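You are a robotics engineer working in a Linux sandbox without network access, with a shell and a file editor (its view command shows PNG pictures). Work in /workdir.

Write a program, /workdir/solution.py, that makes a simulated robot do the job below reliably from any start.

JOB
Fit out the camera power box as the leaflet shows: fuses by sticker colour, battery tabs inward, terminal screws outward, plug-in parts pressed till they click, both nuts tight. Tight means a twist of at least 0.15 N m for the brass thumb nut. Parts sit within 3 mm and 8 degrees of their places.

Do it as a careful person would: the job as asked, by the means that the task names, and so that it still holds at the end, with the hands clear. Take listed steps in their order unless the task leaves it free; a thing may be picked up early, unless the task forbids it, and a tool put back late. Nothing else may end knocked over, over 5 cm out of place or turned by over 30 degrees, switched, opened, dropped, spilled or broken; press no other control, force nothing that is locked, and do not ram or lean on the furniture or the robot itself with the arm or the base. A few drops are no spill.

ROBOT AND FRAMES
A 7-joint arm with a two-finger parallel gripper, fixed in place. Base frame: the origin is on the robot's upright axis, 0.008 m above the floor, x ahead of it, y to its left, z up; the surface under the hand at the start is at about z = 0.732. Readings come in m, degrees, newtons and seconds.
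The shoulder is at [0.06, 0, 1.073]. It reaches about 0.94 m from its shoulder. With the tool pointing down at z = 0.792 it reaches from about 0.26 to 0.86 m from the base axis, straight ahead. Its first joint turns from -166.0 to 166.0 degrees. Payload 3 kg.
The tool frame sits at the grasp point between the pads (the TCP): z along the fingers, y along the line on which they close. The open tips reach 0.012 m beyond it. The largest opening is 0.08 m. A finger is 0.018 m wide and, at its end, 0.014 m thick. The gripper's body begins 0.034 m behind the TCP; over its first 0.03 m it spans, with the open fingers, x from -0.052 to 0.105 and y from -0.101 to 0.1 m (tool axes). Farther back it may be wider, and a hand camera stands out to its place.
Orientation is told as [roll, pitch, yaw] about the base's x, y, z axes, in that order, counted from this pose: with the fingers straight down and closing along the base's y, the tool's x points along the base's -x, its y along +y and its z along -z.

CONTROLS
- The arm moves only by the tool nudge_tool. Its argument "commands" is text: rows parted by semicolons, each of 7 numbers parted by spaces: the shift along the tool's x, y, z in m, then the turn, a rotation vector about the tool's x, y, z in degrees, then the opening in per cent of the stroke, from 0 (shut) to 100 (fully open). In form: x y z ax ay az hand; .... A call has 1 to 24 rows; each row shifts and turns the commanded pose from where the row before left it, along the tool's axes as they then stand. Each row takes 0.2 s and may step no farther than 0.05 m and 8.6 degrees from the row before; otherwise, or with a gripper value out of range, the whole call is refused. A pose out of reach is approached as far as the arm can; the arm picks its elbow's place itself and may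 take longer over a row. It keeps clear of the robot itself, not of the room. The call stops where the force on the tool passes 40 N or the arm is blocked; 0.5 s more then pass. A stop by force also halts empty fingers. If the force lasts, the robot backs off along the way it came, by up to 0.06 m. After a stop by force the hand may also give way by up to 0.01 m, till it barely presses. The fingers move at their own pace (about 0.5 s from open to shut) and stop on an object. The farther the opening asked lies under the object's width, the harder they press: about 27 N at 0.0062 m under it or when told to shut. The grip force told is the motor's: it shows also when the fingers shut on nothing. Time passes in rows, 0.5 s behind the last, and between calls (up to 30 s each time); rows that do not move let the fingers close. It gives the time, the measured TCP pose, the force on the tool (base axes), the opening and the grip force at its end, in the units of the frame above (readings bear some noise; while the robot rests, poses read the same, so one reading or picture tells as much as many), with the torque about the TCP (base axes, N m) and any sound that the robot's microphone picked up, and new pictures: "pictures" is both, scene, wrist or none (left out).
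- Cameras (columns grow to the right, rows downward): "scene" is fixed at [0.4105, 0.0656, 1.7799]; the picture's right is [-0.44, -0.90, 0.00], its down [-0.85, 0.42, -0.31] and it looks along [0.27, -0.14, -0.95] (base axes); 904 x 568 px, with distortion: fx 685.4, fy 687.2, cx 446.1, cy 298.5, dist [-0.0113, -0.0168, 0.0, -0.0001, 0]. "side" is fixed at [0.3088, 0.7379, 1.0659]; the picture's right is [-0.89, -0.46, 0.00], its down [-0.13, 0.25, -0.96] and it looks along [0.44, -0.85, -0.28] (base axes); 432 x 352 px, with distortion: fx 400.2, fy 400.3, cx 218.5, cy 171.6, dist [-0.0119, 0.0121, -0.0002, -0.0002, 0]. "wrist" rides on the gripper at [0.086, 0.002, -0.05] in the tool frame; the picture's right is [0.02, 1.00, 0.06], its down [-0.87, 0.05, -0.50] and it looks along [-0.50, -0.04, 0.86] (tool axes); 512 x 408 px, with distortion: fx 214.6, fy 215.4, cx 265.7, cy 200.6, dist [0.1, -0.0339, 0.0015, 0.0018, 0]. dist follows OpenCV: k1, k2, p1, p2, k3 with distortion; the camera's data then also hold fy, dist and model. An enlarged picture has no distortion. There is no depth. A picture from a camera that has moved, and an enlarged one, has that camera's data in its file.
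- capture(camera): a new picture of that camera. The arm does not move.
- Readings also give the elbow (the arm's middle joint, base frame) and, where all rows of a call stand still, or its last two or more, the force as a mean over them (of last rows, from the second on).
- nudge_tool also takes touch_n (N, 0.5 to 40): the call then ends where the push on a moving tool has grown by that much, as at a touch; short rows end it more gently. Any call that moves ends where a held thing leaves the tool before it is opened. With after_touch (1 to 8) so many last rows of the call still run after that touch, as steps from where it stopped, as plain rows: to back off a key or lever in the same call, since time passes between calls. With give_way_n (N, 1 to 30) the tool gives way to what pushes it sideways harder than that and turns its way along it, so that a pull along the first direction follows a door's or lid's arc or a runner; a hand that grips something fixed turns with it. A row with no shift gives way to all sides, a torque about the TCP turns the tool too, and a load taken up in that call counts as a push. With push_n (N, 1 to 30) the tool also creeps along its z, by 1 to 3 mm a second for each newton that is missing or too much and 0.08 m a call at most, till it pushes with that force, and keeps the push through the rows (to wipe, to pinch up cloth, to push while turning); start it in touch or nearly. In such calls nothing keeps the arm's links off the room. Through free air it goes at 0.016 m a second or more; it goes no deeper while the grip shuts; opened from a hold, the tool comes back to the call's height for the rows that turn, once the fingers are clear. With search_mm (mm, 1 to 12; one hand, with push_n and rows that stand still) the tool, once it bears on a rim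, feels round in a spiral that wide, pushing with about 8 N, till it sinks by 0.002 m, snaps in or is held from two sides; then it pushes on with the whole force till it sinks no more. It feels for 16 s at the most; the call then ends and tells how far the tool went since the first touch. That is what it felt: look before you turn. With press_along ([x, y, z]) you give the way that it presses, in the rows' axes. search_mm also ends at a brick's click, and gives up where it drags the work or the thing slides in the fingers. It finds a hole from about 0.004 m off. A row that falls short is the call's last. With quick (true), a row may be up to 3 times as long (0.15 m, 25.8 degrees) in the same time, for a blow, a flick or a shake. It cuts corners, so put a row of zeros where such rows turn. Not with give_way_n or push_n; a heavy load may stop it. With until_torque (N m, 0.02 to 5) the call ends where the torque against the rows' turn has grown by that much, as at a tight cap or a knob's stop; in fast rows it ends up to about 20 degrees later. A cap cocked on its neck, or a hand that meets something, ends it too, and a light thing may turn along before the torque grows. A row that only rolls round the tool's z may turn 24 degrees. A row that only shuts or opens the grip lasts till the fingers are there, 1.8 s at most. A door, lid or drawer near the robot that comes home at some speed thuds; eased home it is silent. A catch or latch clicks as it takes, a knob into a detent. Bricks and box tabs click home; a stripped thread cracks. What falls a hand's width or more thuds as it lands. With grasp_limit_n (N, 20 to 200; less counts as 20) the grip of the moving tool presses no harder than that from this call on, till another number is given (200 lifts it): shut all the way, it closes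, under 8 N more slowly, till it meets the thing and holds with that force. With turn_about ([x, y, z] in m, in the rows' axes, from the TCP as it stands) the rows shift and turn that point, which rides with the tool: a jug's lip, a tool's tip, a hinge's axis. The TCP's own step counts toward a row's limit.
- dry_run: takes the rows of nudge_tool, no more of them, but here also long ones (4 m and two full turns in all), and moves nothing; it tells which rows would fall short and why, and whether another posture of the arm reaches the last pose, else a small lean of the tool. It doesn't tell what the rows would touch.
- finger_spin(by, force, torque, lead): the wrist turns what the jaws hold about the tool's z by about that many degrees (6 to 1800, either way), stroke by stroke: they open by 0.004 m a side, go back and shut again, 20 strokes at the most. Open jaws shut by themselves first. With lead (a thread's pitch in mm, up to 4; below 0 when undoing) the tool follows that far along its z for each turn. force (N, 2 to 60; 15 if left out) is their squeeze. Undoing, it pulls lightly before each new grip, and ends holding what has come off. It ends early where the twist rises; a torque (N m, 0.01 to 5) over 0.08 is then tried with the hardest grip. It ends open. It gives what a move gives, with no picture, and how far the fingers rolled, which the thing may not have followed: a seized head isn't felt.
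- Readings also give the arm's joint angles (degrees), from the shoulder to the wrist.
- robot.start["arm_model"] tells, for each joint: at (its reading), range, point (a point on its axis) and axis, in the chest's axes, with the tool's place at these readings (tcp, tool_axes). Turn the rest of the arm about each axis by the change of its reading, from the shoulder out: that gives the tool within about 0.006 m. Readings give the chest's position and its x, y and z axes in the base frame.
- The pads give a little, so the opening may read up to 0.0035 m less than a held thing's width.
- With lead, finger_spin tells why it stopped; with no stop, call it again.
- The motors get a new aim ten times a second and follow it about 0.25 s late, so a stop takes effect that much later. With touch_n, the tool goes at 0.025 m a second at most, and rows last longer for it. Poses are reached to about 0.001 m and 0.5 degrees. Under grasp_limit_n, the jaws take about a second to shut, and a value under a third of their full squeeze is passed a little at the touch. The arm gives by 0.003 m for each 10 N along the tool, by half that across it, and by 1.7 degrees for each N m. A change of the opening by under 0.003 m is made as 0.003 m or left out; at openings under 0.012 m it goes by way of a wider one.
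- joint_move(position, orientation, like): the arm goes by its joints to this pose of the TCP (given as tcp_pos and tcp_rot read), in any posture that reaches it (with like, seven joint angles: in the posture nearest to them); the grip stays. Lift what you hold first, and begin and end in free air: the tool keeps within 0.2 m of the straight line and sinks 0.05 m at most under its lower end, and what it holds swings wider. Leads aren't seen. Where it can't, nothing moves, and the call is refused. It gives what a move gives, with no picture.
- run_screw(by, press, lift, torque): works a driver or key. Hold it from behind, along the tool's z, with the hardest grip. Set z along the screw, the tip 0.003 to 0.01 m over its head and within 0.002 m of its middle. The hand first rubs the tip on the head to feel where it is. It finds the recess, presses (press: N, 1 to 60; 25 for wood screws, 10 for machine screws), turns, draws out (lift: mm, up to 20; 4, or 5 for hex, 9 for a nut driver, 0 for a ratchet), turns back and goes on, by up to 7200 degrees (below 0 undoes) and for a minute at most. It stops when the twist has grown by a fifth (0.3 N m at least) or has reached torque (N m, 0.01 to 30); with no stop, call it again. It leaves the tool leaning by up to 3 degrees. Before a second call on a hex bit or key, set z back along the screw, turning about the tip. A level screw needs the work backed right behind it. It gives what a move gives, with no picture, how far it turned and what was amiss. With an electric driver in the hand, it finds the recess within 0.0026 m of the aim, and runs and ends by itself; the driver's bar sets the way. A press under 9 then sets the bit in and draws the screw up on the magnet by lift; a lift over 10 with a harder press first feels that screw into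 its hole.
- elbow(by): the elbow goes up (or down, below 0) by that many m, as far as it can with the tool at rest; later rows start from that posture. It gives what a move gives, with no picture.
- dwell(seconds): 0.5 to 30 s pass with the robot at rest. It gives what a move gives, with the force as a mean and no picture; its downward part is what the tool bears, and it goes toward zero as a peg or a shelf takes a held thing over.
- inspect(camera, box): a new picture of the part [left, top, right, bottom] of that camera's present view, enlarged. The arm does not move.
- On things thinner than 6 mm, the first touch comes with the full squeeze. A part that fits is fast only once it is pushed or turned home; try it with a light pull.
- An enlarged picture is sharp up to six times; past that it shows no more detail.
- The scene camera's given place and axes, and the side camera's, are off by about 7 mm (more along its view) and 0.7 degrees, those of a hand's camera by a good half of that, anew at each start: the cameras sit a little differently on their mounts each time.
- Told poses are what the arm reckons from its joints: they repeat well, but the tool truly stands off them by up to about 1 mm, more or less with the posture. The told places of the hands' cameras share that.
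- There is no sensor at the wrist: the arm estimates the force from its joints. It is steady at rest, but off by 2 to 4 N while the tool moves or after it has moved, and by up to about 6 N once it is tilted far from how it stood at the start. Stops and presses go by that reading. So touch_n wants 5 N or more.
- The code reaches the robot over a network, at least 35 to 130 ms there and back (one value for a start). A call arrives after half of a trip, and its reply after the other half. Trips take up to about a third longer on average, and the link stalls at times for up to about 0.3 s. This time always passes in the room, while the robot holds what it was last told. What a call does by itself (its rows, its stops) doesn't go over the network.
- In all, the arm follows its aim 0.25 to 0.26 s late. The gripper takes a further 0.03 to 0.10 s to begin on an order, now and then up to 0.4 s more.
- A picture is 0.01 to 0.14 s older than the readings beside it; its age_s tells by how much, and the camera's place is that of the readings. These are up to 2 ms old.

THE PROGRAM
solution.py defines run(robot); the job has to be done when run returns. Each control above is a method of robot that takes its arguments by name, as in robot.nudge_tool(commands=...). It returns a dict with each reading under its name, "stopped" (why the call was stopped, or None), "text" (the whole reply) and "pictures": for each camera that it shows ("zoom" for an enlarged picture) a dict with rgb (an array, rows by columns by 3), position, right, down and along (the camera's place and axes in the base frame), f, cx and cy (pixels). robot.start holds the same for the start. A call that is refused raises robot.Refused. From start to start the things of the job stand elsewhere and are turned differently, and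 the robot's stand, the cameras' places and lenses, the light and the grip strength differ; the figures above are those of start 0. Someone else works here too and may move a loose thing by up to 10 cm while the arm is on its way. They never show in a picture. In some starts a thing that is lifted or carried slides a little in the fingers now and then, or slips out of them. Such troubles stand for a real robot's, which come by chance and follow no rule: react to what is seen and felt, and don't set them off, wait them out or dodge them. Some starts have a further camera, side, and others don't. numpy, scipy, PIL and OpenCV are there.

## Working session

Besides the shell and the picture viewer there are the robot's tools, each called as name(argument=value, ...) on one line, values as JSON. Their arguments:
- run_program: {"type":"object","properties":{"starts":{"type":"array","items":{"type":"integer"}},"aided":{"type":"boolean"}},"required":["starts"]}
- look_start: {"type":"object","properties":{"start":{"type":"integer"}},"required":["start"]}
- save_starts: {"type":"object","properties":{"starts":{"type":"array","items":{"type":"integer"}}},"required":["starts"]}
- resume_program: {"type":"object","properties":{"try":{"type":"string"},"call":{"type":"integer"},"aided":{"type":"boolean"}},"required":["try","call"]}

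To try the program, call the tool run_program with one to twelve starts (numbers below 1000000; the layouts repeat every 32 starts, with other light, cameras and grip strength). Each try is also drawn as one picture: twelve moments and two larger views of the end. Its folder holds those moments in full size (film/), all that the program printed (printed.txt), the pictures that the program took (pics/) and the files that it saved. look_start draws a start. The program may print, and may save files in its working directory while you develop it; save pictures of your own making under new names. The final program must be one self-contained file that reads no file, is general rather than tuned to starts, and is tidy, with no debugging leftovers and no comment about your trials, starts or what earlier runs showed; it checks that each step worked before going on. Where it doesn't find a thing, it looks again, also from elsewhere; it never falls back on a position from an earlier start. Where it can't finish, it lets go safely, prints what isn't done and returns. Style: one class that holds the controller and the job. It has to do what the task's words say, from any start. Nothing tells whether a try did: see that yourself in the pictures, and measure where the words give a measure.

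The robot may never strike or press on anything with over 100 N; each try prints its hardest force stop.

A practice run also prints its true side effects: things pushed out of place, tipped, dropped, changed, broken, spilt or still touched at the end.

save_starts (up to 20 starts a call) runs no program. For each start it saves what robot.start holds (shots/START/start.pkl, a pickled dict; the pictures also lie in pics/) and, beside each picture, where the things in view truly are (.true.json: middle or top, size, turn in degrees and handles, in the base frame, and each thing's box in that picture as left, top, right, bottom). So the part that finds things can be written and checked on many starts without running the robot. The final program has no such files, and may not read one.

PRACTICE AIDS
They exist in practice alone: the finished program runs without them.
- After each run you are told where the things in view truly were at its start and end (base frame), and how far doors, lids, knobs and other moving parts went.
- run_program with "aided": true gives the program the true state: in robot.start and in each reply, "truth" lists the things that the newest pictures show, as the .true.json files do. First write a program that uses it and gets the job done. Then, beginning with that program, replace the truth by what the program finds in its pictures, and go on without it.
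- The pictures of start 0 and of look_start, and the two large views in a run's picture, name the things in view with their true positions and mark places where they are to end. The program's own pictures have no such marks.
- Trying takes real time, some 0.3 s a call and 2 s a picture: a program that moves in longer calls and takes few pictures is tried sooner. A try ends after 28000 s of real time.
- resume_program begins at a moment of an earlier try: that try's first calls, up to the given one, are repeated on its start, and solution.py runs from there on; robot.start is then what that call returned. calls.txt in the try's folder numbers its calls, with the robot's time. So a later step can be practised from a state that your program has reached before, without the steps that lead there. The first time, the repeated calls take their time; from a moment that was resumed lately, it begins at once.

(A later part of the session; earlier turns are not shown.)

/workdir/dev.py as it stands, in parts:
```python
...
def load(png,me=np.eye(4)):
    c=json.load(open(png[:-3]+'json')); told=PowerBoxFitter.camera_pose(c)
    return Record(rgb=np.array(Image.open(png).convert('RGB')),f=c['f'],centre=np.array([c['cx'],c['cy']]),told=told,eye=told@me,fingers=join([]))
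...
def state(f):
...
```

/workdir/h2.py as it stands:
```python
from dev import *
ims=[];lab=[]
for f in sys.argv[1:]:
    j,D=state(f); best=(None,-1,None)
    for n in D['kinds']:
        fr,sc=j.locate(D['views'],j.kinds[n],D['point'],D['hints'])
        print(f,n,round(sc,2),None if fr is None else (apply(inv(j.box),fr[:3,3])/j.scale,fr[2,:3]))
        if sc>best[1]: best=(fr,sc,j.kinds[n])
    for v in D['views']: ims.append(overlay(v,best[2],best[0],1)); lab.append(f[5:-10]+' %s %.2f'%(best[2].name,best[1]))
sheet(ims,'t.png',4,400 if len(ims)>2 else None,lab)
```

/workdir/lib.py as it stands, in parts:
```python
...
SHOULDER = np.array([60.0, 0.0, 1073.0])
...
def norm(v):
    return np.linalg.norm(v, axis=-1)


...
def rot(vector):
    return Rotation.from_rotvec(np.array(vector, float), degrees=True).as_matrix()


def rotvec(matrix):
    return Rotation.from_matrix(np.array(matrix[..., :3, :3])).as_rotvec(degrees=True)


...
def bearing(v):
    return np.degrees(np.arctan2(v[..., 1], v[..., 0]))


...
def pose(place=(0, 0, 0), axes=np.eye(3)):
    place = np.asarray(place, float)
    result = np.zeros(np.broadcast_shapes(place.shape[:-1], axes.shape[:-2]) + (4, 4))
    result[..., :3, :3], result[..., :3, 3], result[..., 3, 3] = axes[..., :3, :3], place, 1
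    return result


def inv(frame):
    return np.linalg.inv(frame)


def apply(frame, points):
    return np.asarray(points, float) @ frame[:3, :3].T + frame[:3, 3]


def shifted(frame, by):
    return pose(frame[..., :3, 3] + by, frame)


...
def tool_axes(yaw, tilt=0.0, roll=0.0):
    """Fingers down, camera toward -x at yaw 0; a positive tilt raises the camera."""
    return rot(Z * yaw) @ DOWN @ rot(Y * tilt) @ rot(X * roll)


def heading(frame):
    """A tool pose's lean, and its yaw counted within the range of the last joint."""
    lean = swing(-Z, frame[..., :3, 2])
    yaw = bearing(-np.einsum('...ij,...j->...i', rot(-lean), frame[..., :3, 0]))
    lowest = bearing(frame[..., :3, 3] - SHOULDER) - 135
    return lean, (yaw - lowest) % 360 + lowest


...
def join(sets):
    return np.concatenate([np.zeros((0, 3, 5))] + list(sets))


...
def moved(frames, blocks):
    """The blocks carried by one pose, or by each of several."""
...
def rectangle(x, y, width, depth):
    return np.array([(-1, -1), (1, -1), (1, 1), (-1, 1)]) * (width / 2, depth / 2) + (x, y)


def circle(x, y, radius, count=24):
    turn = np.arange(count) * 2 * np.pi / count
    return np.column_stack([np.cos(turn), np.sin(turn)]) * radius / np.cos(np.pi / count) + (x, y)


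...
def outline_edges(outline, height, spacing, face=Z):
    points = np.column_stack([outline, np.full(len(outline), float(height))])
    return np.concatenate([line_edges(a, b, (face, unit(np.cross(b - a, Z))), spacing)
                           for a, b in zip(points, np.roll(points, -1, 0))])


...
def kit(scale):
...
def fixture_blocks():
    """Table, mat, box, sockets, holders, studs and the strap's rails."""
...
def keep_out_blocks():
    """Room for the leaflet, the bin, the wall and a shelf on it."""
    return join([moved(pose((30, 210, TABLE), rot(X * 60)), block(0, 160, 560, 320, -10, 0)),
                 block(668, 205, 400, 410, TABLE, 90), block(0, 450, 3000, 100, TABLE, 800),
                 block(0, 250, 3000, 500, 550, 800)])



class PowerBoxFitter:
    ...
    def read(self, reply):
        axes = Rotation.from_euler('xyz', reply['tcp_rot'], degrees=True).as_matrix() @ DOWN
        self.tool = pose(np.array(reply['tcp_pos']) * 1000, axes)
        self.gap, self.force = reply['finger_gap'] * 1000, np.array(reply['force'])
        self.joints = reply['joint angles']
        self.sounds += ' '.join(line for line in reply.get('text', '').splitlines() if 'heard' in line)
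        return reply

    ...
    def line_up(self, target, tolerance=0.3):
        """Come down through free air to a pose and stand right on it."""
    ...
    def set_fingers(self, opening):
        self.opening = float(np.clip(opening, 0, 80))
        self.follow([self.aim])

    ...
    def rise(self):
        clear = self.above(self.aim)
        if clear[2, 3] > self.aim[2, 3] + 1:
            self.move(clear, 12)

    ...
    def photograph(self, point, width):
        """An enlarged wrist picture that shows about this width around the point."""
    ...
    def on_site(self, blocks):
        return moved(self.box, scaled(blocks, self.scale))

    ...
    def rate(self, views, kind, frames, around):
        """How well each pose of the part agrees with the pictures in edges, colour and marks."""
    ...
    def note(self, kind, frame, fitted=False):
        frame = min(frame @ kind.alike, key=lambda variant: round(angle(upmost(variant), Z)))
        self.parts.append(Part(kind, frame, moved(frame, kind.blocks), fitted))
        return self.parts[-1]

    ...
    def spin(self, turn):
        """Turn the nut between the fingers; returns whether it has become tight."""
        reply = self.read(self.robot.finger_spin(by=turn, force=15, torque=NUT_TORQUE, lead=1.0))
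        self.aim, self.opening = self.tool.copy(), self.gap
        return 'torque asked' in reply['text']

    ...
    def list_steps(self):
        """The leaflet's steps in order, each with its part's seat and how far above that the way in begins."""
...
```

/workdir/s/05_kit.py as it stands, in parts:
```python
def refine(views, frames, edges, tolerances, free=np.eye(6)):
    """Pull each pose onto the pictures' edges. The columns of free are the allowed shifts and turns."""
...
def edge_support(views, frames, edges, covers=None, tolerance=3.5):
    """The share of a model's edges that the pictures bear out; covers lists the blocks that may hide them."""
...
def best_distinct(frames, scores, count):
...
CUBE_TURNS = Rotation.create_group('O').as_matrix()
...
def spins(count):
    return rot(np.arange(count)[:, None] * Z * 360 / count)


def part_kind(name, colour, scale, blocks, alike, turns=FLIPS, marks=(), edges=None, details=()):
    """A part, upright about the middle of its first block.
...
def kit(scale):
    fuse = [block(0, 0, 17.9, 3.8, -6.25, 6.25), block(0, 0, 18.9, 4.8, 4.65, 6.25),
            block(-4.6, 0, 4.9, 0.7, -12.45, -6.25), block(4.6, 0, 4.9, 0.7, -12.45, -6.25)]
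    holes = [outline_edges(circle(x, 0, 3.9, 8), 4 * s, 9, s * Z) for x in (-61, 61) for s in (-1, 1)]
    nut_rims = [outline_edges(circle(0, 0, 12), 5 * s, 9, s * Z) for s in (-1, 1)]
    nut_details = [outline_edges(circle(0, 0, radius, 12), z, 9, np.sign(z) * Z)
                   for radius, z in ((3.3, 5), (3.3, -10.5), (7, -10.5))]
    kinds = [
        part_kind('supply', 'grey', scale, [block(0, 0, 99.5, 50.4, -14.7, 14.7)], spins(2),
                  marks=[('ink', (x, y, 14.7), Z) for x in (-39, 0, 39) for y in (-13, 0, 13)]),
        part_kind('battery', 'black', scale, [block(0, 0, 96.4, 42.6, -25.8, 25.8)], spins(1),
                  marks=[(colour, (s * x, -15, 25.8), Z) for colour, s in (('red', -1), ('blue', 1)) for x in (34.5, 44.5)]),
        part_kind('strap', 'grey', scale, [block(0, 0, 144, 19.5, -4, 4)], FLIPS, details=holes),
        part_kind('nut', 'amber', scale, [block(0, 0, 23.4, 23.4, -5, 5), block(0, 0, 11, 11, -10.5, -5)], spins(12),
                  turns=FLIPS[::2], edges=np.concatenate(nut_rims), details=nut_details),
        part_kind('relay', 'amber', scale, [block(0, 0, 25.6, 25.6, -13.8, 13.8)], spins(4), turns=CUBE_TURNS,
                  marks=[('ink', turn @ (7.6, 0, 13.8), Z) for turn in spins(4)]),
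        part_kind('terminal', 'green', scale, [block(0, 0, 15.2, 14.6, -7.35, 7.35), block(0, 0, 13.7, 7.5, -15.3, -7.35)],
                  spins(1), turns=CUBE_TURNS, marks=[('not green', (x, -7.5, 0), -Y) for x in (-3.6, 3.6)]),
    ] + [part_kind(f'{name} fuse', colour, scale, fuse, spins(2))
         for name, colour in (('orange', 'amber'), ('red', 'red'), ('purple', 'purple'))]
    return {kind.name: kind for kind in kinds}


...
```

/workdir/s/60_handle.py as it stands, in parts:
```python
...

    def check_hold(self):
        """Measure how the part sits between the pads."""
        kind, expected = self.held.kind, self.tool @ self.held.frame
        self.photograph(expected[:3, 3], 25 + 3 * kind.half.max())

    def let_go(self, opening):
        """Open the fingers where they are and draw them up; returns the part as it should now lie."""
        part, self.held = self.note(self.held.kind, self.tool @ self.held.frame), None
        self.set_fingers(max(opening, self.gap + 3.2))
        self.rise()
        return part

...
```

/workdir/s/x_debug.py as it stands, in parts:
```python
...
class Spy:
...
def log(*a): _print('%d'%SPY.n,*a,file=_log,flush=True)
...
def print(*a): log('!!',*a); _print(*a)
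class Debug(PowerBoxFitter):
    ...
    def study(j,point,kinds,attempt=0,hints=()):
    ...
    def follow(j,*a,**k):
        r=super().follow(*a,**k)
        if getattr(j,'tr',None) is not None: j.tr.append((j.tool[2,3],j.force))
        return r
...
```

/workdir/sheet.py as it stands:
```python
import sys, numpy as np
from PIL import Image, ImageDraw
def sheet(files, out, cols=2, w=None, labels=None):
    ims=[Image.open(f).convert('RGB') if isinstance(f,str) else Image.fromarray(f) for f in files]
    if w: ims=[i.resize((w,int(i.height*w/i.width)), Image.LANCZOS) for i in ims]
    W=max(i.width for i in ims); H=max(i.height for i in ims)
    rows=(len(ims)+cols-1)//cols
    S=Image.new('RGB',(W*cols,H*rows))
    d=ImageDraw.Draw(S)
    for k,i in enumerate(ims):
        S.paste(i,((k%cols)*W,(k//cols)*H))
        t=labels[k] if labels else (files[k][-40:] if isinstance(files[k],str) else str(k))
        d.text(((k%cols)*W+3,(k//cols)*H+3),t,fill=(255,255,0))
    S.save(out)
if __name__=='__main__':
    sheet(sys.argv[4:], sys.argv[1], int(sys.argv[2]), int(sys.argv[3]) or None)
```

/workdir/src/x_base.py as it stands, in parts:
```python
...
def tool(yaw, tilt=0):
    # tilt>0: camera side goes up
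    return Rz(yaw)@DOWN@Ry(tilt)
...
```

View /workdir/t.png

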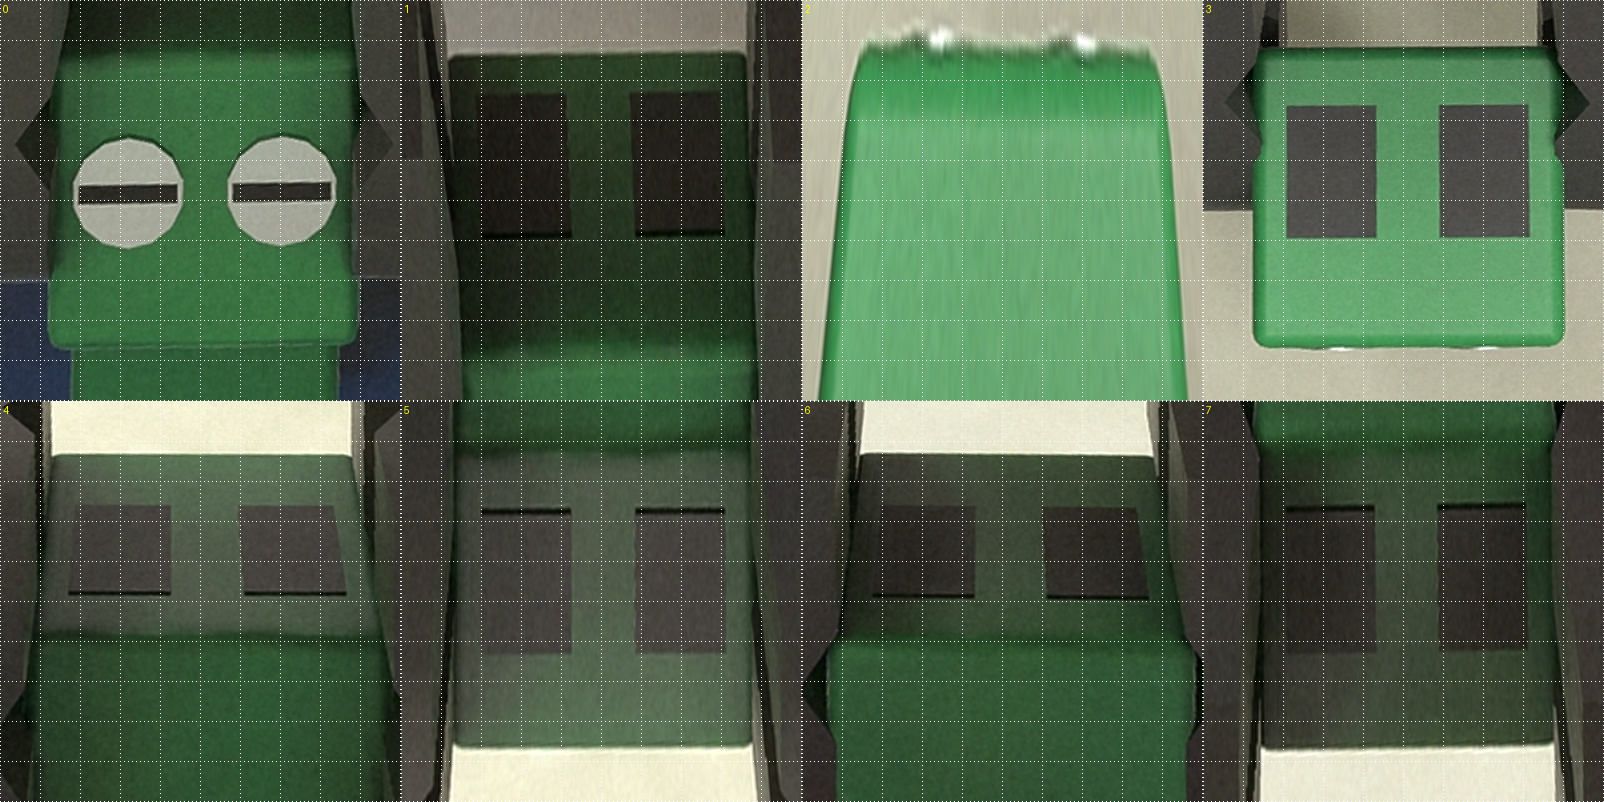

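```bash
cd /workdir && python - <<'E'
p='s/05_kit.py'; s=open(p).read()
s=s.replace('''    kinds = [
        part_kind('supply\'''','''    ports = [outline_edges(rectangle(x, 1.4, 4.5, 6.6), 7.45, 2.2) for x in (-3.8, 3.8)]
    screws = [outline_edges(circle(x, 0.6, 2.75, 8), 7.6, 9) @ rot(X * -90) for x in (-3.8, 3.8)]
    kinds = [
        part_kind('supply\'''')
s=s.replace("""spins(1), turns=CUBE_TURNS, marks=[('not green', (x, -7.5, 0), -Y) for x in (-3.6, 3.6)]),""",
"""spins(1), turns=CUBE_TURNS, details=ports + screws,
                  marks=[(colour, (x, s * 7.6, 0.6), s * Y) for colour, s in (('not green', -1), ('green', 1)) for x in (-3.8, 3.8)]),""")
open(p,'w').write(s)
p='s/60_handle.py'; s=open(p).read()
old=s[s.index("    def check_hold"):s.index("    def let_go")]
new='''    def seen_in_hand(self, view):
        """The held part's pose in the tool frame as this picture shows it, and its score."""
        kind, (forward, closing, along) = self.held.kind, self.tool[:3, :3].T
        expected = self.tool @ self.held.frame
        slides = np.array(list(itertools.product((0, -3, 3, -7, 7), (0, -3, 3, -7, 7), (0, -12, 12, -30, 30, -50, 50))))
        frames = pose(expected[:3, 3] + slides[:, :2] @ (forward, along), rot(slides[:, 2:] * closing) @ expected[:3, :3])
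        free = np.array([(*forward, 0, 0, 0), (*along, 0, 0, 0), (0, 0, 0, *closing)]).T
        frames = refine([view], frames, kind.edges, (20, 12, 7, 4), free)
        frames = np.concatenate([frames[:1], best_distinct(frames, edge_support([view], frames, kind.edges), 8)])
        scores = self.rate([view], kind, refine([view], frames, kind.edges, (4, 3)), join([]))
        slid = np.array([norm(apply(frame, kind.hull) - apply(expected, kind.hull)).max() for frame in frames])
        best = np.argmax(scores * (1 - 0.02 * np.minimum(slid, 8)))
        return inv(self.tool) @ (frames[best] if slid[best] > 1.5 else expected), scores[best]

    def check_hold(self):
        """Look at the part between the pads, and go by what is seen if it has slid."""
        view = self.photograph((self.tool @ self.held.frame)[:3, 3], 70 + 2.5 * self.held.kind.half.max())
        frame, score = self.seen_in_hand(view)
        if score > 0.4:
            self.held.frame = frame

'''
s=s.replace(old,new); open(p,'w').write(s)
E
cat > h5.py <<'E'
from dev import *
rng=np.random.default_rng(0)
for f in sorted(sum([glob.glob(a+'/*hold.pkl') for a in sys.argv[1:]],[])):
    j,D=state(f); k=j.kinds[D['kind']]; v=D['views'][-1]
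    d=norm((D['tool']@D['held']-v.eye)[:3,3]); q=min(1,512/(70+2.5*k.half.max())*d/v.f)
    if q<0.9: v.rgb=cv2.resize(v.rgb,None,fx=q,fy=q,interpolation=cv2.INTER_AREA); v.f*=q; v.centre=(v.centre+.5)*q-.5
    out=[]
    for t in range(4):
        h=D['held'].copy()
        if t: h=pose(h[:3,3]+rng.uniform(-4,4,3)*(1,0,1),rot(Y*rng.uniform(-15,15))@h[:3,:3])
        j.held=Record(kind=k,frame=h); t0=time.time(); fr,sc=j.seen_in_hand(v)
        out.append('%4.1f %4.1f %3.0f %.2f'%(*(fr-D['held'])[[0,2],3],rotvec(fr@inv(D['held']))[1],sc))
    print(f[-13:-9],'%-12s'%k.name,' | '.join(out),'%.1fs'%(time.time()-t0))
E
python h5.py runs/018_start0; python f5.py | tail -2
```

```text
0132 supply       -0.0  0.0  -0 0.73 | -0.6 -0.2   0 0.73 | -0.7 -0.1  -0 0.73 | -0.8 -0.0  -0 0.73 0.1s
0162 battery      -0.0  0.0   0 0.73 |  0.5  0.1   0 0.73 |  0.5  0.1   0 0.73 |  0.5  0.1   0 0.73 0.0s
0187 strap        -0.7 -1.4   0 0.57 | -0.3 -1.1   1 0.58 | -0.2 -1.4   0 0.59 | -0.4 -1.5   0 0.59 0.1s
0444 nut          -14.8  0.2  26 0.50 |  0.4 -0.4   3 0.40 | -14.7 -0.5  25 0.50 | -17.7  1.1  27 0.48 0.1s
0464 nut           2.1 -1.4   2 0.58 |  0.1 -0.2  -0 0.56 |  2.3 -1.5   2 0.58 |  1.5 -1.1   1 0.58 0.1s
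0503 relay         0.0  0.0   0 0.76 |  1.2 -1.9   7 0.77 |  1.2 -1.9   7 0.77 |  1.1 -1.9   7 0.77 0.1s
0532 red fuse      6.4  8.0   1 0.46 |  6.3  8.1   1 0.46 |  5.8  8.5   0 0.46 |  6.7  9.2   8 0.45 0.1s
0561 orange fuse  -0.0  0.0   0 0.66 |  0.3 -0.6   0 0.66 |  0.2 -0.5   0 0.66 | -0.6 -0.3   2 0.65 0.1s
0577 orange fuse  -0.0 -0.0  -0 0.71 | -1.8  1.7   0 0.72 | -0.1  0.6  -7 0.71 |  0.1  0.4  -7 0.71 0.1s
0596 orange fuse   8.7  0.6  33 0.42 |  1.5 -2.0 -64 0.39 |  8.8  0.5  33 0.42 |  8.5  1.1  35 0.42 0.1s
0627 purple fuse  -2.1  1.9   1 0.67 | -2.2  2.0   1 0.67 | -4.2  3.2  -1 0.68 | -1.8  1.7   1 0.67 0.2s
0642 purple fuse   0.6  0.4  -8 0.74 |  2.3 -0.8 -12 0.74 | -0.5  1.1  -3 0.72 |  1.3  0.1 -17 0.74 0.1s
0658 purple fuse   6.5  8.2   5 0.53 |  0.6  0.3   0 0.41 |  0.6  0.3   0 0.41 |  0.4  0.5   0 0.41 0.1s
0687 purple fuse   0.0  0.0  -0 0.73 |  0.1 -0.0  -3 0.73 | -0.1  0.2  -2 0.73 |  2.2 -1.8  11 0.73 0.1s
0708 purple fuse   6.4  7.8   5 0.50 |  7.6  8.5  12 0.51 |  5.1  8.8   5 0.49 |  4.8  9.0   5 0.50 0.1s
0741 orange fuse  -1.1  0.9  -1 0.66 | -0.3  0.1   2 0.68 |  1.1 -0.9  -0 0.63 |  0.8 -0.7  -1 0.63 0.1s
0756 orange fuse  -0.0  0.0  -0 0.76 | -1.5  1.0  -2 0.76 | -3.0  2.0   0 0.76 | -1.4  1.4  -9 0.76 0.1s
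0772 orange fuse   0.0  0.0  -0 0.46 |  7.7  7.2   3 0.47 |  2.4 -1.6   6 0.41 | -8.5 -4.5 -53 0.32 0.1s
0804 red fuse     -1.5  2.2  32 0.68 | -1.8  1.3  20 0.66 | -2.3  1.8  20 0.65 |  0.9 -0.8  20 0.68 0.1s
0822 red fuse      1.4 -0.8  -7 0.69 |  1.3 -0.8  -8 0.69 |  1.2 -0.7  -8 0.69 |  1.0 -0.5  -8 0.69 0.1s
0845 red fuse      6.3 -3.2  56 0.38 |  4.5  9.4  14 0.35 |  9.4  5.2   7 0.41 | -0.6 -2.1  -5 0.27 0.1s
0877 terminal     -1.0  0.1  -5 0.83 | -1.0  0.1  -5 0.83 |  0.2  0.3   8 0.77 | -2.8  1.3  -5 0.86 0.2s
0891 terminal     -0.0  0.0   0 0.58 | -0.2  0.5   0 0.58 | -0.5  0.6   1 0.58 | -0.4  0.6   1 0.58 0.2s
0922 terminal     -1.3  1.1   0 0.86 | -3.0  3.8   8 0.85 | -1.4  1.2   0 0.86 |  0.3 -0.3   1 0.85 0.2s
0972 terminal     -1.6  0.3  -6 0.81 | -1.3 -0.0  -6 0.80 | -1.9  0.5  -6 0.81 | -2.1  0.8  -1 0.79 0.2s
0986 terminal     -0.0  0.0   0 0.69 |  1.0 -1.4   2 0.69 | -0.6  0.3   2 0.69 |  0.5 -0.0  -4 0.68 0.2s
1020 terminal      0.0  0.0   0 0.80 | -0.9  0.1   2 0.53 | -1.1  0.2   0 0.80 | -1.8  0.6  -0 0.80 0.2s
1035 terminal     -0.0 -0.0  -0 0.89 |  1.6 -2.6   5 0.90 |  0.1  0.2   2 0.88 |  1.7 -1.4  -2 0.89 0.2s
1049 terminal     -0.0  0.0   0 0.70 |  0.8 -0.8   2 0.70 |  0.8 -0.8   2 0.70 |  0.9 -2.0   2 0.70 0.2s
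1106 terminal     -0.6  0.3  -4 0.82 | -1.7  1.4  -5 0.82 |  1.2 -1.3  -4 0.79 | -0.6  0.3  -4 0.82 0.2s
1123 terminal      0.8  0.3   2 0.66 |  0.9  0.3   2 0.66 | -0.5  1.0   0 0.64 |  1.4  0.0   3 0.66 0.2s
1152 terminal      0.0 -0.0  -0 0.85 |  0.2 -0.3   2 0.85 | -0.5  0.2   1 0.85 | -2.9  2.0  -5 0.77 0.2s
1171 terminal     -0.0  0.0   0 0.89 |  2.8 -0.9  -1 0.87 |  0.9 -0.3   1 0.89 |  0.8 -0.2   1 0.89 0.1s
1186 terminal     -0.0  0.0   0 0.61 |  2.0 -0.6  -3 0.62 |  1.2 -0.8  -1 0.62 | -1.7  2.5   5 0.60 0.2s
1203 terminal     -0.0  0.0   0 0.63 |  0.1 -0.1   2 0.63 |  1.5 -0.9   2 0.62 |  1.3 -0.9   2 0.63 0.2s
1247 terminal     -1.0  1.7   0 0.81 | -0.0  2.7  12 0.84 |  0.4  2.3  12 0.84 | -0.1  2.7  12 0.84 0.2s
1261 terminal      0.0  0.0   0 0.81 |  0.2 -0.6   1 0.81 |  0.0 -0.5   1 0.81 | -0.2 -0.3   1 0.81 0.2s
terminal 72 score [0.79 0.83 0.89 0.97] med [-0.14  0.13  0.07] t 1.14 []
fuse 72 score [0.54 0.68 0.75 0.83] med [-0.16  0.25  0.38] t 0.62 []
```

```bash
cd /workdir && ls runs/018_start0 | grep -v pkl; ls runs/018_start0/*state* | tr '\n' ' '; sed -n 445,493p runs/018_start0/calls.txt | cut -c1-120 | grep spin; cat >> s/x_debug.py <<'E'
def restore(robot,f):
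    global SPY
    SPY=Spy(robot); D=pickle.load(open(f,'rb')); SPY.n=int(f.split('/')[-1][:4])
    SPY.start=dict(robot.start,pictures={'wrist':D['lens']}); j=Debug(SPY)
    j.box,j.scale,j.mount_error,j.mount,j.cast=D['box'],D['scale'],D['me'],D['mount'],D['cast']
    j.kinds=kit(j.scale); j.stickers=[j.kinds[n] for n in D['stickers']]
    j.fixtures,j.keep_out=j.on_site(fixture_blocks()),j.on_site(keep_out_blocks())
    j.groups=j.list_steps(); j.steps=sum(j.groups,[])
    for s,d in zip(j.steps,D['done']): s.done=d
    for n,fr,fit,so in D['parts']: j.note(j.kinds[n],fr,fit).set_out=so
    j.aim,j.opening=D['aim'],D['opening']
    return j
E
cat > s/x_t.py <<'E'
def run(robot):
    j=restore(robot,'/workdir/runs/018_start0/0453_state.pkl')
    j.parts=[p for p in j.parts if p.kind.shape not in('strap','nut')]
    for p in j.parts:
        if p.kind.shape=='battery': p.blocks=moved(j.steps[1].seat,p.kind.blocks)
    j.aim=j.tool.copy(); j.opening=32.
    N=j.steps[3:5]; S=j.steps[2]
    def measure():
        out=[]
        st=j.note(S.kind,S.seat,True)
        for s in N:
            o=j.note(s.kind,shifted(N[1].seat if s is N[0] else N[0].seat,2*Z),True)
            p=j.study(s.seat[:3,3],[s.kind],0,[s.seat]); j.parts.remove(o)
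            if p: j.parts.remove(p)
        j.parts.remove(st)
    def go(s):
        ps=[j.note(t.kind,shifted(t.seat,3*Z),True) for t in (S,*N)]
        j.rise(); j.opening=32.; j.line_up(pose(s.seat[:3,3]+5*Z,tool_axes(bearing(s.seat[:3,3]-SHOULDER)+45)))
        return ps
    def leave(ps):
        j.rise()
        for p in ps: j.parts.remove(p)
    def test():
        j.set_fingers(0); t0=j.robot.dwell(seconds=0.5)['torque']; y0=heading(j.tool)[1]; o=[]
        for i in range(8):
            j.follow([j.aim@pose(axes=rot(Z*3))]); t=j.robot.dwell(seconds=0.5)['torque']; o.append('%.1f:%.2f'%(heading(j.tool)[1]-y0,t[2]))
            if t[2]>0.3: break
        log('test',j.gap,t0,*o); j.set_fingers(32); log(j.robot.dwell(seconds=0.5)['torque'])
    measure()
    for k,turn in ((1,700),(0,700),(1,1000),(0,1000),(1,300),(0,300)):
        ps=go(N[k]); log('NUT',k,turn); z=j.tool[2,3]; t=SPY.t; j.spin(turn); log('dz',j.tool[2,3]-z,'t',SPY.t-t,j.joints[6]); test(); leave(ps); measure()
E
./mk s/x_t.py
```

```text
calls.txt
film
film.png
log.txt
pics
printed.txt
solution.py
runs/018_start0/0117_state.pkl runs/018_start0/0150_state.pkl runs/018_start0/0174_state.pkl runs/018_start0/0336_state.pkl runs/018_start0/0348_state.pkl runs/018_start0/0360_state.pkl runs/018_start0/0372_state.pkl runs/018_start0/0384_state.pkl runs/018_start0/0396_state.pkl runs/018_start0/0408_state.pkl runs/018_start0/0420_state.pkl runs/018_start0/0432_state.pkl runs/018_start0/0453_state.pkl runs/018_start0/0492_state.pkl runs/018_start0/0520_state.pkl runs/018_start0/0550_state.pkl runs/018_start0/0613_state.pkl runs/018_start0/0676_state.pkl runs/018_start0/0729_state.pkl runs/018_start0/0793_state.pkl runs/018_start0/0863_state.pkl runs/018_start0/0907_state.pkl runs/018_start0/0959_state.pkl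 runs/018_start0/1007_state.pkl runs/018_start0/1066_state.pkl runs/018_start0/1095_state.pkl runs/018_start0/1141_state.pkl runs/018_start0/1160_state.pkl runs/018_start0/1220_state.pkl runs/018_start0/1234_state.pkl 449 684.7 s finger_spin
468 772.4 s finger_spin
475 830.7 s finger_spin
476 870.5 s finger_spin
480 922.8 s finger_spin
481 987.2 s finger_spin
482 1011.5 s finger_spin
489 1073.4 s finger_spin
490 1124.9 s finger_spin
491 1157.1 s finger_spin
1596 solution.py
```

resume_program(try="018_start0", call=472, aided=true)

```text
start 0: the program ran to its end; ended at 1214 s after 212 calls; force stops 0; side effects: none; picture: runs/019_start0/film.png
truly, at the start (base frame, m): stand-by battery middle [0.741, -0.416, 0.766], turned 170.0 degrees; battery strap middle [0.628, -0.403, 0.753], turned 87.0 degrees; orange fuse middle [0.733, 0.228, 0.744], turned -131.0 degrees; terminal block middle [0.54, 0.314, 0.739], turned 101.0 degrees; purple fuse middle [0.777, 0.293, 0.741], turned 87.0 degrees; terminal block middle [0.508, 0.103, 0.739], turned 22.0 degrees; red fuse middle [0.668, 0.18, 0.744], turned 140.0 degrees; terminal block middle [0.65, 0.279, 0.749], turned 37.0 degrees; red fuse middle [0.685, 0.082, 0.752], turned -94.0 degrees; terminal block middle [0.575, 0.277, 0.749], turned -84.0 degrees; orange fuse middle [0.737, 0.263, 0.744], turned 152.0 degrees; terminal block middle [0.648, 0.097, 0.749], turned 129.0 degrees; purple fuse middle [0.732, 0.185, 0.744], turned 154.0 degrees; terminal block middle [0.59, 0.212, 0.749], turned 50.0 degrees; relay middle [0.685, -0.301, 0.755], turned 40.0 degrees; supply module middle [0.821, 0.095, 0.756], turned 173.0 degrees
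truly, at the end (base frame, m): stand-by battery middle [0.738, -0.185, 0.77], turned -94.0 degrees; battery strap middle [0.739, -0.185, 0.799], turned 86.0 degrees; orange fuse middle [0.733, 0.228, 0.744], turned -131.0 degrees; terminal block middle [0.54, 0.314, 0.739], turned 101.0 degrees; purple fuse middle [0.777, 0.293, 0.741], turned 87.0 degrees; terminal block middle [0.508, 0.103, 0.739], turned 22.0 degrees; red fuse middle [0.668, 0.18, 0.744], turned 140.0 degrees; terminal block middle [0.65, 0.279, 0.749], turned 37.0 degrees; red fuse middle [0.685, 0.082, 0.752], turned -94.0 degrees; terminal block middle [0.575, 0.277, 0.749], turned -84.0 degrees; orange fuse middle [0.737, 0.263, 0.744], turned 152.0 degrees; terminal block middle [0.648, 0.097, 0.749], turned 129.0 degrees; purple fuse middle [0.732, 0.185, 0.744], turned 154.0 degrees; terminal block middle [0.59, 0.212, 0.749], turned 50.0 degrees; relay middle [0.685, -0.301, 0.755], turned 40.0 degrees; supply module middle [0.748, -0.031, 0.76], turned 86.0 degrees
```

```bash
cd /workdir && cut -c1-200 runs/019_start0/log.txt
```

```text
457   study [51. 95. 60.] nut 0.53 up [0.01, -0.05, 1.0] moved [ 0.3 -0.   3. ] 3
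461   study [173.  95.  60.] nut 0.67 up [0.0, -0.0, 1.0] moved [ 0.1 -0.2  2.9] 5
466 NUT 1 700
467     >> fingers rolled: 700.0
467     >> strokes: 5
467     spin [0.31, -0.32, -0.03] [-0.9, -1.6, 3.0]
467 dz -2.0 t 38.09999999999991 101.8
485 test 22.5 [0.31, -0.32, -0.02] -2.9:-0.12 -5.7:-0.11 -8.8:-0.02 -11.6:0.04 -14.9:-0.01 -17.7:-0.04 339.1:-0.10 336.1:-0.02
487 [0.19, -0.06, 0.0]
489     >> out of reach, approached as far as the arm can: row 3 (row 3: joint 7 at its end (1 is at the shoulder); short by 0.002 m and 5.0 degrees)
490     >> out of reach, approached as far as the arm can: row 1 (row 1: joint 7 at its end (1 is at the shoulder); short by 0.003 m and 7.0 degrees)
492     >> out of reach, approached as far as the arm can: row 1 (row 1: joint 7 at its end (1 is at the shoulder); short by 0.003 m and 8.0 degrees)
493     >> out of reach, approached as far as the arm can: row 1 (row 1: joint 7 at its end (1 is at the shoulder); short by 0.003 m and 8.0 degrees)
495     >> out of reach, approached as far as the arm can: row 7 (row 7: the arm is stretched; short by 0.015 m and 6.0 degrees)
496   study [51. 95. 60.] nut 0.27 
502   study [173.  95.  60.] nut 0.63 up [-0.0, -0.0, 1.0] moved [ 0.1 -0.   0.8] 10
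504 NUT 0 700
505     >> fingers rolled: 700.0
505     >> strokes: 5
505     spin [0.1, -0.11, 0.01] [0.1, -0.5, 2.1]
505 dz -2.3999999999999773 t 39.5 101.2
523 test 21.9 [0.18, -0.15, -0.06] -2.8:-0.11 -6.1:0.01 -9.2:0.01 -12.0:-0.02 -15.2:-0.06 -18.0:0.03 338.9:-0.03 335.8:-0.08
525 [0.16, -0.22, -0.1]
527     >> out of reach, approached as far as the arm can: row 4 (row 4: joint 7 at its end (1 is at the shoulder); short by 0.003 m and 8.0 degrees)
528     >> out of reach, approached as far as the arm can: row 1 (row 1: joint 7 at its end (1 is at the shoulder); short by 0.003 m and 8.0 degrees)
530     >> out of reach, approached as far as the arm can: row 1 (row 1: joint 7 at its end (1 is at the shoulder); short by 0.003 m and 8.0 degrees)
531     >> out of reach, approached as far as the arm can: row 1 (row 1: joint 7 at its end (1 is at the shoulder); short by 0.003 m and 8.0 degrees)
534   study [51. 95. 60.] nut 0.54 up [-0.0, -0.0, 1.0] moved [0.3 0.1 0.5] 0
540   study [173.  95.  60.] nut 0.70 up [0.0, -0.0, 1.0] moved [ 0.2 -0.2  0.7] 4
542 NUT 1 1000
543     >> fingers rolled: 851.0
543     >> strokes: 7
543     >> stopped: the twist at the wrist rose to the torque asked for
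543     spin [0.12, 0.09, 0.05] [1.3, -1.1, 3.0]
543 dz -0.5 t 61.200000000000045 77.5
561 test 22.5 [0.09, -0.04, 0.06] -2.8:0.12 -5.8:0.12 -8.5:0.12 -11.8:0.16 -14.6:0.11 -17.9:0.03 -20.5:-0.01 -23.6:0.06
563 [0.15, -0.36, 0.0]
568   study [51. 95. 60.] nut 0.52 up [0.02, -0.06, 1.0] moved [ 0.3 -0.4  0.9] 3
572   study [173.  95.  60.] nut 0.74 up [-0.0, 0.0, 1.0] moved [ 0.2 -0.5 -0.3] 7
577 NUT 0 1000
578     >> fingers rolled: 207.0
578     >> strokes: 4
578     >> stopped: the twist at the wrist rose to the torque asked for
578     spin [0.26, -0.11, 0.06] [0.7, -1.9, 3.8]
578 dz -0.6000000000000227 t 25.200000000000045 -15.5
586 test 21.9 [0.17, -0.16, 0.18] -2.3:0.25 -5.5:0.16 -8.4:0.37
588 [0.35, -0.07, 0.07]
593   study [51. 95. 60.] nut 0.68 up [-0.0, -0.0, 1.0] moved [ 0.3 -0.1  0.1] 0
597   study [173.  95.  60.] nut 0.73 up [0.0, 0.0, 1.0] moved [ 0.3 -0.7 -0.2] 8
600 NUT 1 300
601     >> fingers rolled: 300.0
601     >> strokes: 3
601     spin [0.06, -0.25, 0.03] [-1.0, -0.8, 2.9]
601 dz 0.1999999999999318 t 21.200000000000045 64.5
619 test 22.2 [0.01, -0.42, 0.09] -2.3:0.13 -5.3:0.19 -8.5:0.13 -11.6:-0.05 -14.5:-0.17 -17.6:-0.01 -20.4:0.02 -23.2:0.10
621 [-0.01, -0.28, -0.11]
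626   study [51. 95. 60.] nut 0.68 up [-0.0, -0.0, 1.0] moved [ 0.3 -0.1  0.1] 0
630   study [173.  95.  60.] nut 0.69 up [0.0, 0.0, 1.0] moved [ 0.2 -0.9  0. ] 8
635 NUT 0 300
636     >> fingers rolled: 300.0
636     >> strokes: 3
636     spin [0.14, -0.08, -0.01] [-0.2, -0.9, 2.5]
636 dz -0.3000000000000682 t 21.5 64.5
654 test 22.5 [0.18, -0.3, -0.09] -3.1:0.02 -5.8:0.02 -8.6:0.14 -11.5:0.08 -14.5:0.10 -17.4:-0.04 -20.6:0.06 -23.7:0.06
656 [0.28, -0.13, 0.0]
661   study [51. 95. 60.] nut 0.53 up [-0.0, -0.0, 1.0] moved [ 0.4 -0.2  0.1] 0
665   study [173.  95.  60.] nut 0.71 up [0.0, 0.0, 1.0] moved [ 0.4 -0.9  0.2] 8
```

```bash
cd /workdir && tail -2 runs/019_start0/calls.txt; cat > s/x_t.py <<'E'
def run(robot):
    j=restore(robot,'/workdir/runs/018_start0/0453_state.pkl')
    j.parts=[p for p in j.parts if p.kind.shape not in('strap','nut')]
    j.aim=j.tool.copy(); j.opening=32.
    N=j.steps[3:5]; S=j.steps[2]
    ps=[j.note(t.kind,shifted(t.seat,3*Z),True) for t in (S,*N)]
    def go(s,dz):
        j.rise(); j.opening=32.; j.line_up(pose(s.seat[:3,3]+dz*Z,tool_axes(bearing(s.seat[:3,3]-SHOULDER)+100)))
    def test(op,n=30,st=6):
        j.set_fingers(op); o=[]
        for i in range(n):
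            j.aim=j.aim@pose(axes=rot(Z*st)); r=j.read(j.robot.nudge_tool(commands='0 0 0 0 0 %f %f'%(st,op/0.8)))
            o.append((r['torque'][2],rotvec(inv(j.tool)@j.aim)[2],r['gripper_force'],norm(np.array(r['force'][:2]))))
        o=np.array(o); log('test',op,j.gap,'mean %.3f %.2f %.1f %.1f'%tuple(o.mean(0)),'sd %.3f %.2f'%tuple(o.std(0)[:2]),' '.join('%.2f/%.1f'%tuple(a[:2]) for a in o[:8])); j.set_fingers(32)
    go(N[0],5); test(32); go(N[0],5); test(0); go(N[0],8); test(0); go(N[1],3); test(0)
    for f,t in ((60,0.2),(60,0.2),(60,0.3),(60,0.3),(60,0.5),(60,0.5),(2,0.2),(2,0.2),(2,0.3),(2,0.5)):
        go(N[1],5); t0=SPY.t; log('force',f,'torque',t); j.read(j.robot.finger_spin(by=500,force=f,torque=t,lead=1.0)); j.aim=j.tool.copy(); log('t',SPY.t-t0)
    go(N[0],5); test(0,8,-1)
E
./mk s/x_t.py
```

```text
683 1214.3 s nudge_tool
684 1214.4 s inspect
1583 solution.py
```

resume_program(try="019_start0", call=683)

```text
start 0: the program ran to its end; ended at 1794 s after 219 calls; force stops 0; side effects: the hand isn't clear of psu strap; picture: runs/020_start0/film.png
truly, at the start (base frame, m): stand-by battery middle [0.741, -0.416, 0.766], turned 170.0 degrees; battery strap middle [0.628, -0.403, 0.753], turned 87.0 degrees; orange fuse middle [0.733, 0.228, 0.744], turned -131.0 degrees; terminal block middle [0.54, 0.314, 0.739], turned 101.0 degrees; purple fuse middle [0.777, 0.293, 0.741], turned 87.0 degrees; terminal block middle [0.508, 0.103, 0.739], turned 22.0 degrees; red fuse middle [0.668, 0.18, 0.744], turned 140.0 degrees; terminal block middle [0.65, 0.279, 0.749], turned 37.0 degrees; red fuse middle [0.685, 0.082, 0.752], turned -94.0 degrees; terminal block middle [0.575, 0.277, 0.749], turned -84.0 degrees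; orange fuse middle [0.737, 0.263, 0.744], turned 152.0 degrees; terminal block middle [0.648, 0.097, 0.749], turned 129.0 degrees; purple fuse middle [0.732, 0.185, 0.744], turned 154.0 degrees; terminal block middle [0.59, 0.212, 0.749], turned 50.0 degrees; relay middle [0.685, -0.301, 0.755], turned 40.0 degrees; supply module middle [0.821, 0.095, 0.756], turned 173.0 degrees
truly, at the end (base frame, m): stand-by battery middle [0.738, -0.185, 0.77], turned -94.0 degrees; battery strap middle [0.738, -0.185, 0.799], turned 86.0 degrees; orange fuse middle [0.733, 0.228, 0.744], turned -131.0 degrees; terminal block middle [0.54, 0.314, 0.739], turned 101.0 degrees; purple fuse middle [0.777, 0.293, 0.741], turned 87.0 degrees; terminal block middle [0.508, 0.103, 0.739], turned 22.0 degrees; red fuse middle [0.668, 0.18, 0.744], turned 140.0 degrees; terminal block middle [0.65, 0.279, 0.749], turned 37.0 degrees; red fuse middle [0.685, 0.082, 0.752], turned -94.0 degrees; terminal block middle [0.575, 0.277, 0.749], turned -84.0 degrees; orange fuse middle [0.737, 0.263, 0.744], turned 152.0 degrees; terminal block middle [0.648, 0.097, 0.749], turned 129.0 degrees; purple fuse middle [0.732, 0.185, 0.744], turned 154.0 degrees; terminal block middle [0.59, 0.212, 0.749], turned 50.0 degrees; relay middle [0.685, -0.301, 0.755], turned 40.0 degrees; supply module middle [0.748, -0.031, 0.76], turned 86.0 degrees
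```

```bash
cd /workdir && cut -c1-200 runs/020_start0/log.txt
```

```text
487 test 32 32.4 mean 0.006 0.00 0.1 1.8 sd 0.074 0.15 0.02/0.0 -0.10/0.1 -0.05/0.1 0.11/0.0 -0.02/0.2 -0.08/-0.2 0.04/0.0 0.10/0.0
523 test 0 22.2 mean 0.119 0.16 26.9 2.2 sd 0.127 0.20 0.05/0.1 0.28/0.5 0.21/0.3 -0.02/0.1 -0.12/-0.2 -0.05/0.0 0.26/0.5 0.28/0.2
559 test 0 22.2 mean 0.152 0.23 27.0 2.0 sd 0.107 0.15 0.05/-0.1 0.21/0.5 0.37/0.2 0.33/0.3 -0.03/0.2 0.04/0.1 0.16/0.5 0.23/0.3
597 test 0 22.5 mean 0.184 0.22 27.0 4.4 sd 0.116 0.23 0.14/0.3 -0.07/0.0 0.25/0.5 0.36/0.3 0.07/0.2 0.04/0.0 0.02/0.0 0.33/0.5
602 force 60 torque 0.2
603     >> fingers rolled: 17.0
603     >> strokes: 2
603     >> stopped: the twist at the wrist rose to the torque asked for
603     spin [0.05, -0.14, 0.01] [0.4, 0.2, 2.5]
603 t 12.200000000000045
609 force 60 torque 0.2
610     >> fingers rolled: 18.0
610     >> strokes: 2
610     >> stopped: the twist at the wrist rose to the torque asked for
610     spin [0.06, -0.24, 0.07] [-0.5, 0.3, 2.0]
610 t 12.5
614 force 60 torque 0.3
615     >> fingers rolled: 290.0
615     >> strokes: 4
615     >> stopped: the twist at the wrist rose to the torque asked for
615     spin [0.15, -0.21, 0.1] [0.7, -1.5, 4.8]
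615 t 29.90000000000009
619 force 60 torque 0.3
620     >> fingers rolled: 463.0
620     >> strokes: 8
620     spin [0.12, -0.29, 0.03] [-0.7, -0.4, 1.7]
620 t 60.200000000000045
623 force 60 torque 0.5
624     >> fingers rolled: 500.0
624     >> strokes: 4
624     spin [0.13, -0.01, 0.06] [-0.1, -0.1, 1.8]
624 t 31.899999999999864
627 force 60 torque 0.5
628     >> fingers rolled: 500.0
628     >> strokes: 4
628     spin [0.31, -0.11, -0.05] [-0.7, -2.4, 1.7]
628 t 33.299999999999955
634 force 2 torque 0.2
635     >> fingers rolled: 500.0
635     >> strokes: 4
635     spin [0.16, -0.27, -0.09] [-1.3, -1.0, 3.3]
635 t 34.40000000000009
641 force 2 torque 0.2
642     >> fingers rolled: 500.0
642     >> strokes: 7
642     spin [0.16, -0.09, 0.08] [0.2, -1.8, 0.4]
642 t 50.40000000000009
648 force 2 torque 0.3
649     >> fingers rolled: 500.0
649     >> strokes: 4
649     spin [0.33, -0.12, 0.06] [0.1, -1.6, 1.5]
649 t 31.0
655 force 2 torque 0.5
656     >> fingers rolled: 500.0
656     >> strokes: 8
656     spin [0.13, -0.3, 0.05] [-1.3, -0.7, 3.4]
656 t 45.899999999999864
671 test 0 22.5 mean -0.194 -0.46 26.9 5.3 sd 0.044 0.16 -0.26/-0.7 -0.24/-0.4 -0.21/-0.6 -0.20/-0.3 -0.19/-0.5 -0.19/-0.5 -0.15/-0.6 -0.11/-0.2
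```

```bash
cd /workdir
cat g6.py; ls shots/1/pics; python g6.py 1 2>&1 | head -8
```

```text
from dev import *
F=pickle.load(open('fits.pkl','rb'))
for D in data():
    if len(sys.argv)>1 and str(D['n']) not in sys.argv[1:]: continue
    j=fulljob(D)
    for x in F:
        if x['n']==D['n'] and x['sc']>.5 and all(norm(p.frame[:3,3]-x['T'][:3,3])>3 for p in j.parts): j.note(j.kinds[x['k'].name],x['T'])
    print('== start',D['n'])
    for s in j.steps:
        c=[p for p in j.loose_parts() if p.kind is s.kind]
        if not c: continue
        p=min(c,key=lambda p:j.turns_needed(p.kind,p.frame)); out=[]; t=time.time()
        for i in range(5):
            m=j.plan(p,s); out.append(describe(j,p,m)); j.parts.remove(p)
            if m is None or m.goal=='seat': j.note(s.kind,s.seat,True); break
            p=j.note(s.kind,m.place)
        print('%-12s %.1fs'%(s.kind.name,time.time()-t),' | '.join(out))
000_scene.json
000_scene.png
000_scene.true.json
000_side.json
000_side.png
000_side.true.json
000_wrist.json
000_wrist.png
000_wrist.true.json
== start 1
supply       0.1s NONE
battery      0.0s seat t-8/r0>t-8/r-0 cy o8,8 n0
strap        0.0s seat t0/r0>t0/r-0 cy o8,8 n0
relay        0.1s seat t0/r0>t0/r-0 cx o9,9 n0
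orange fuse  1.4s table t-16/r0>t-16/r0 cz o4,8 n1 | table t0/r0>t0/r0 cz o8,8 n1 | table t0/r0>t0/r0 cz o8,8 n1 | table t0/r0>t0/r0 cz o8,8 n1 | table t0/r0>t0/r0 cz o8,8 n1
purple fuse  1.7s table t-16/r-0>t-16/r0 cx o8,8 n1 | table t0/r0>t0/r0 cz o8,8 n1 | table t0/r0>t0/r0 cz o8,8 n1 | table t0/r0>t0/r0 cz o8,8 n1 | table t0/r0>t0/r0 cz o8,8 n1
red fuse     0.3s seat t-0/r-0>t-0/r-0 cy o8,8 n0
```

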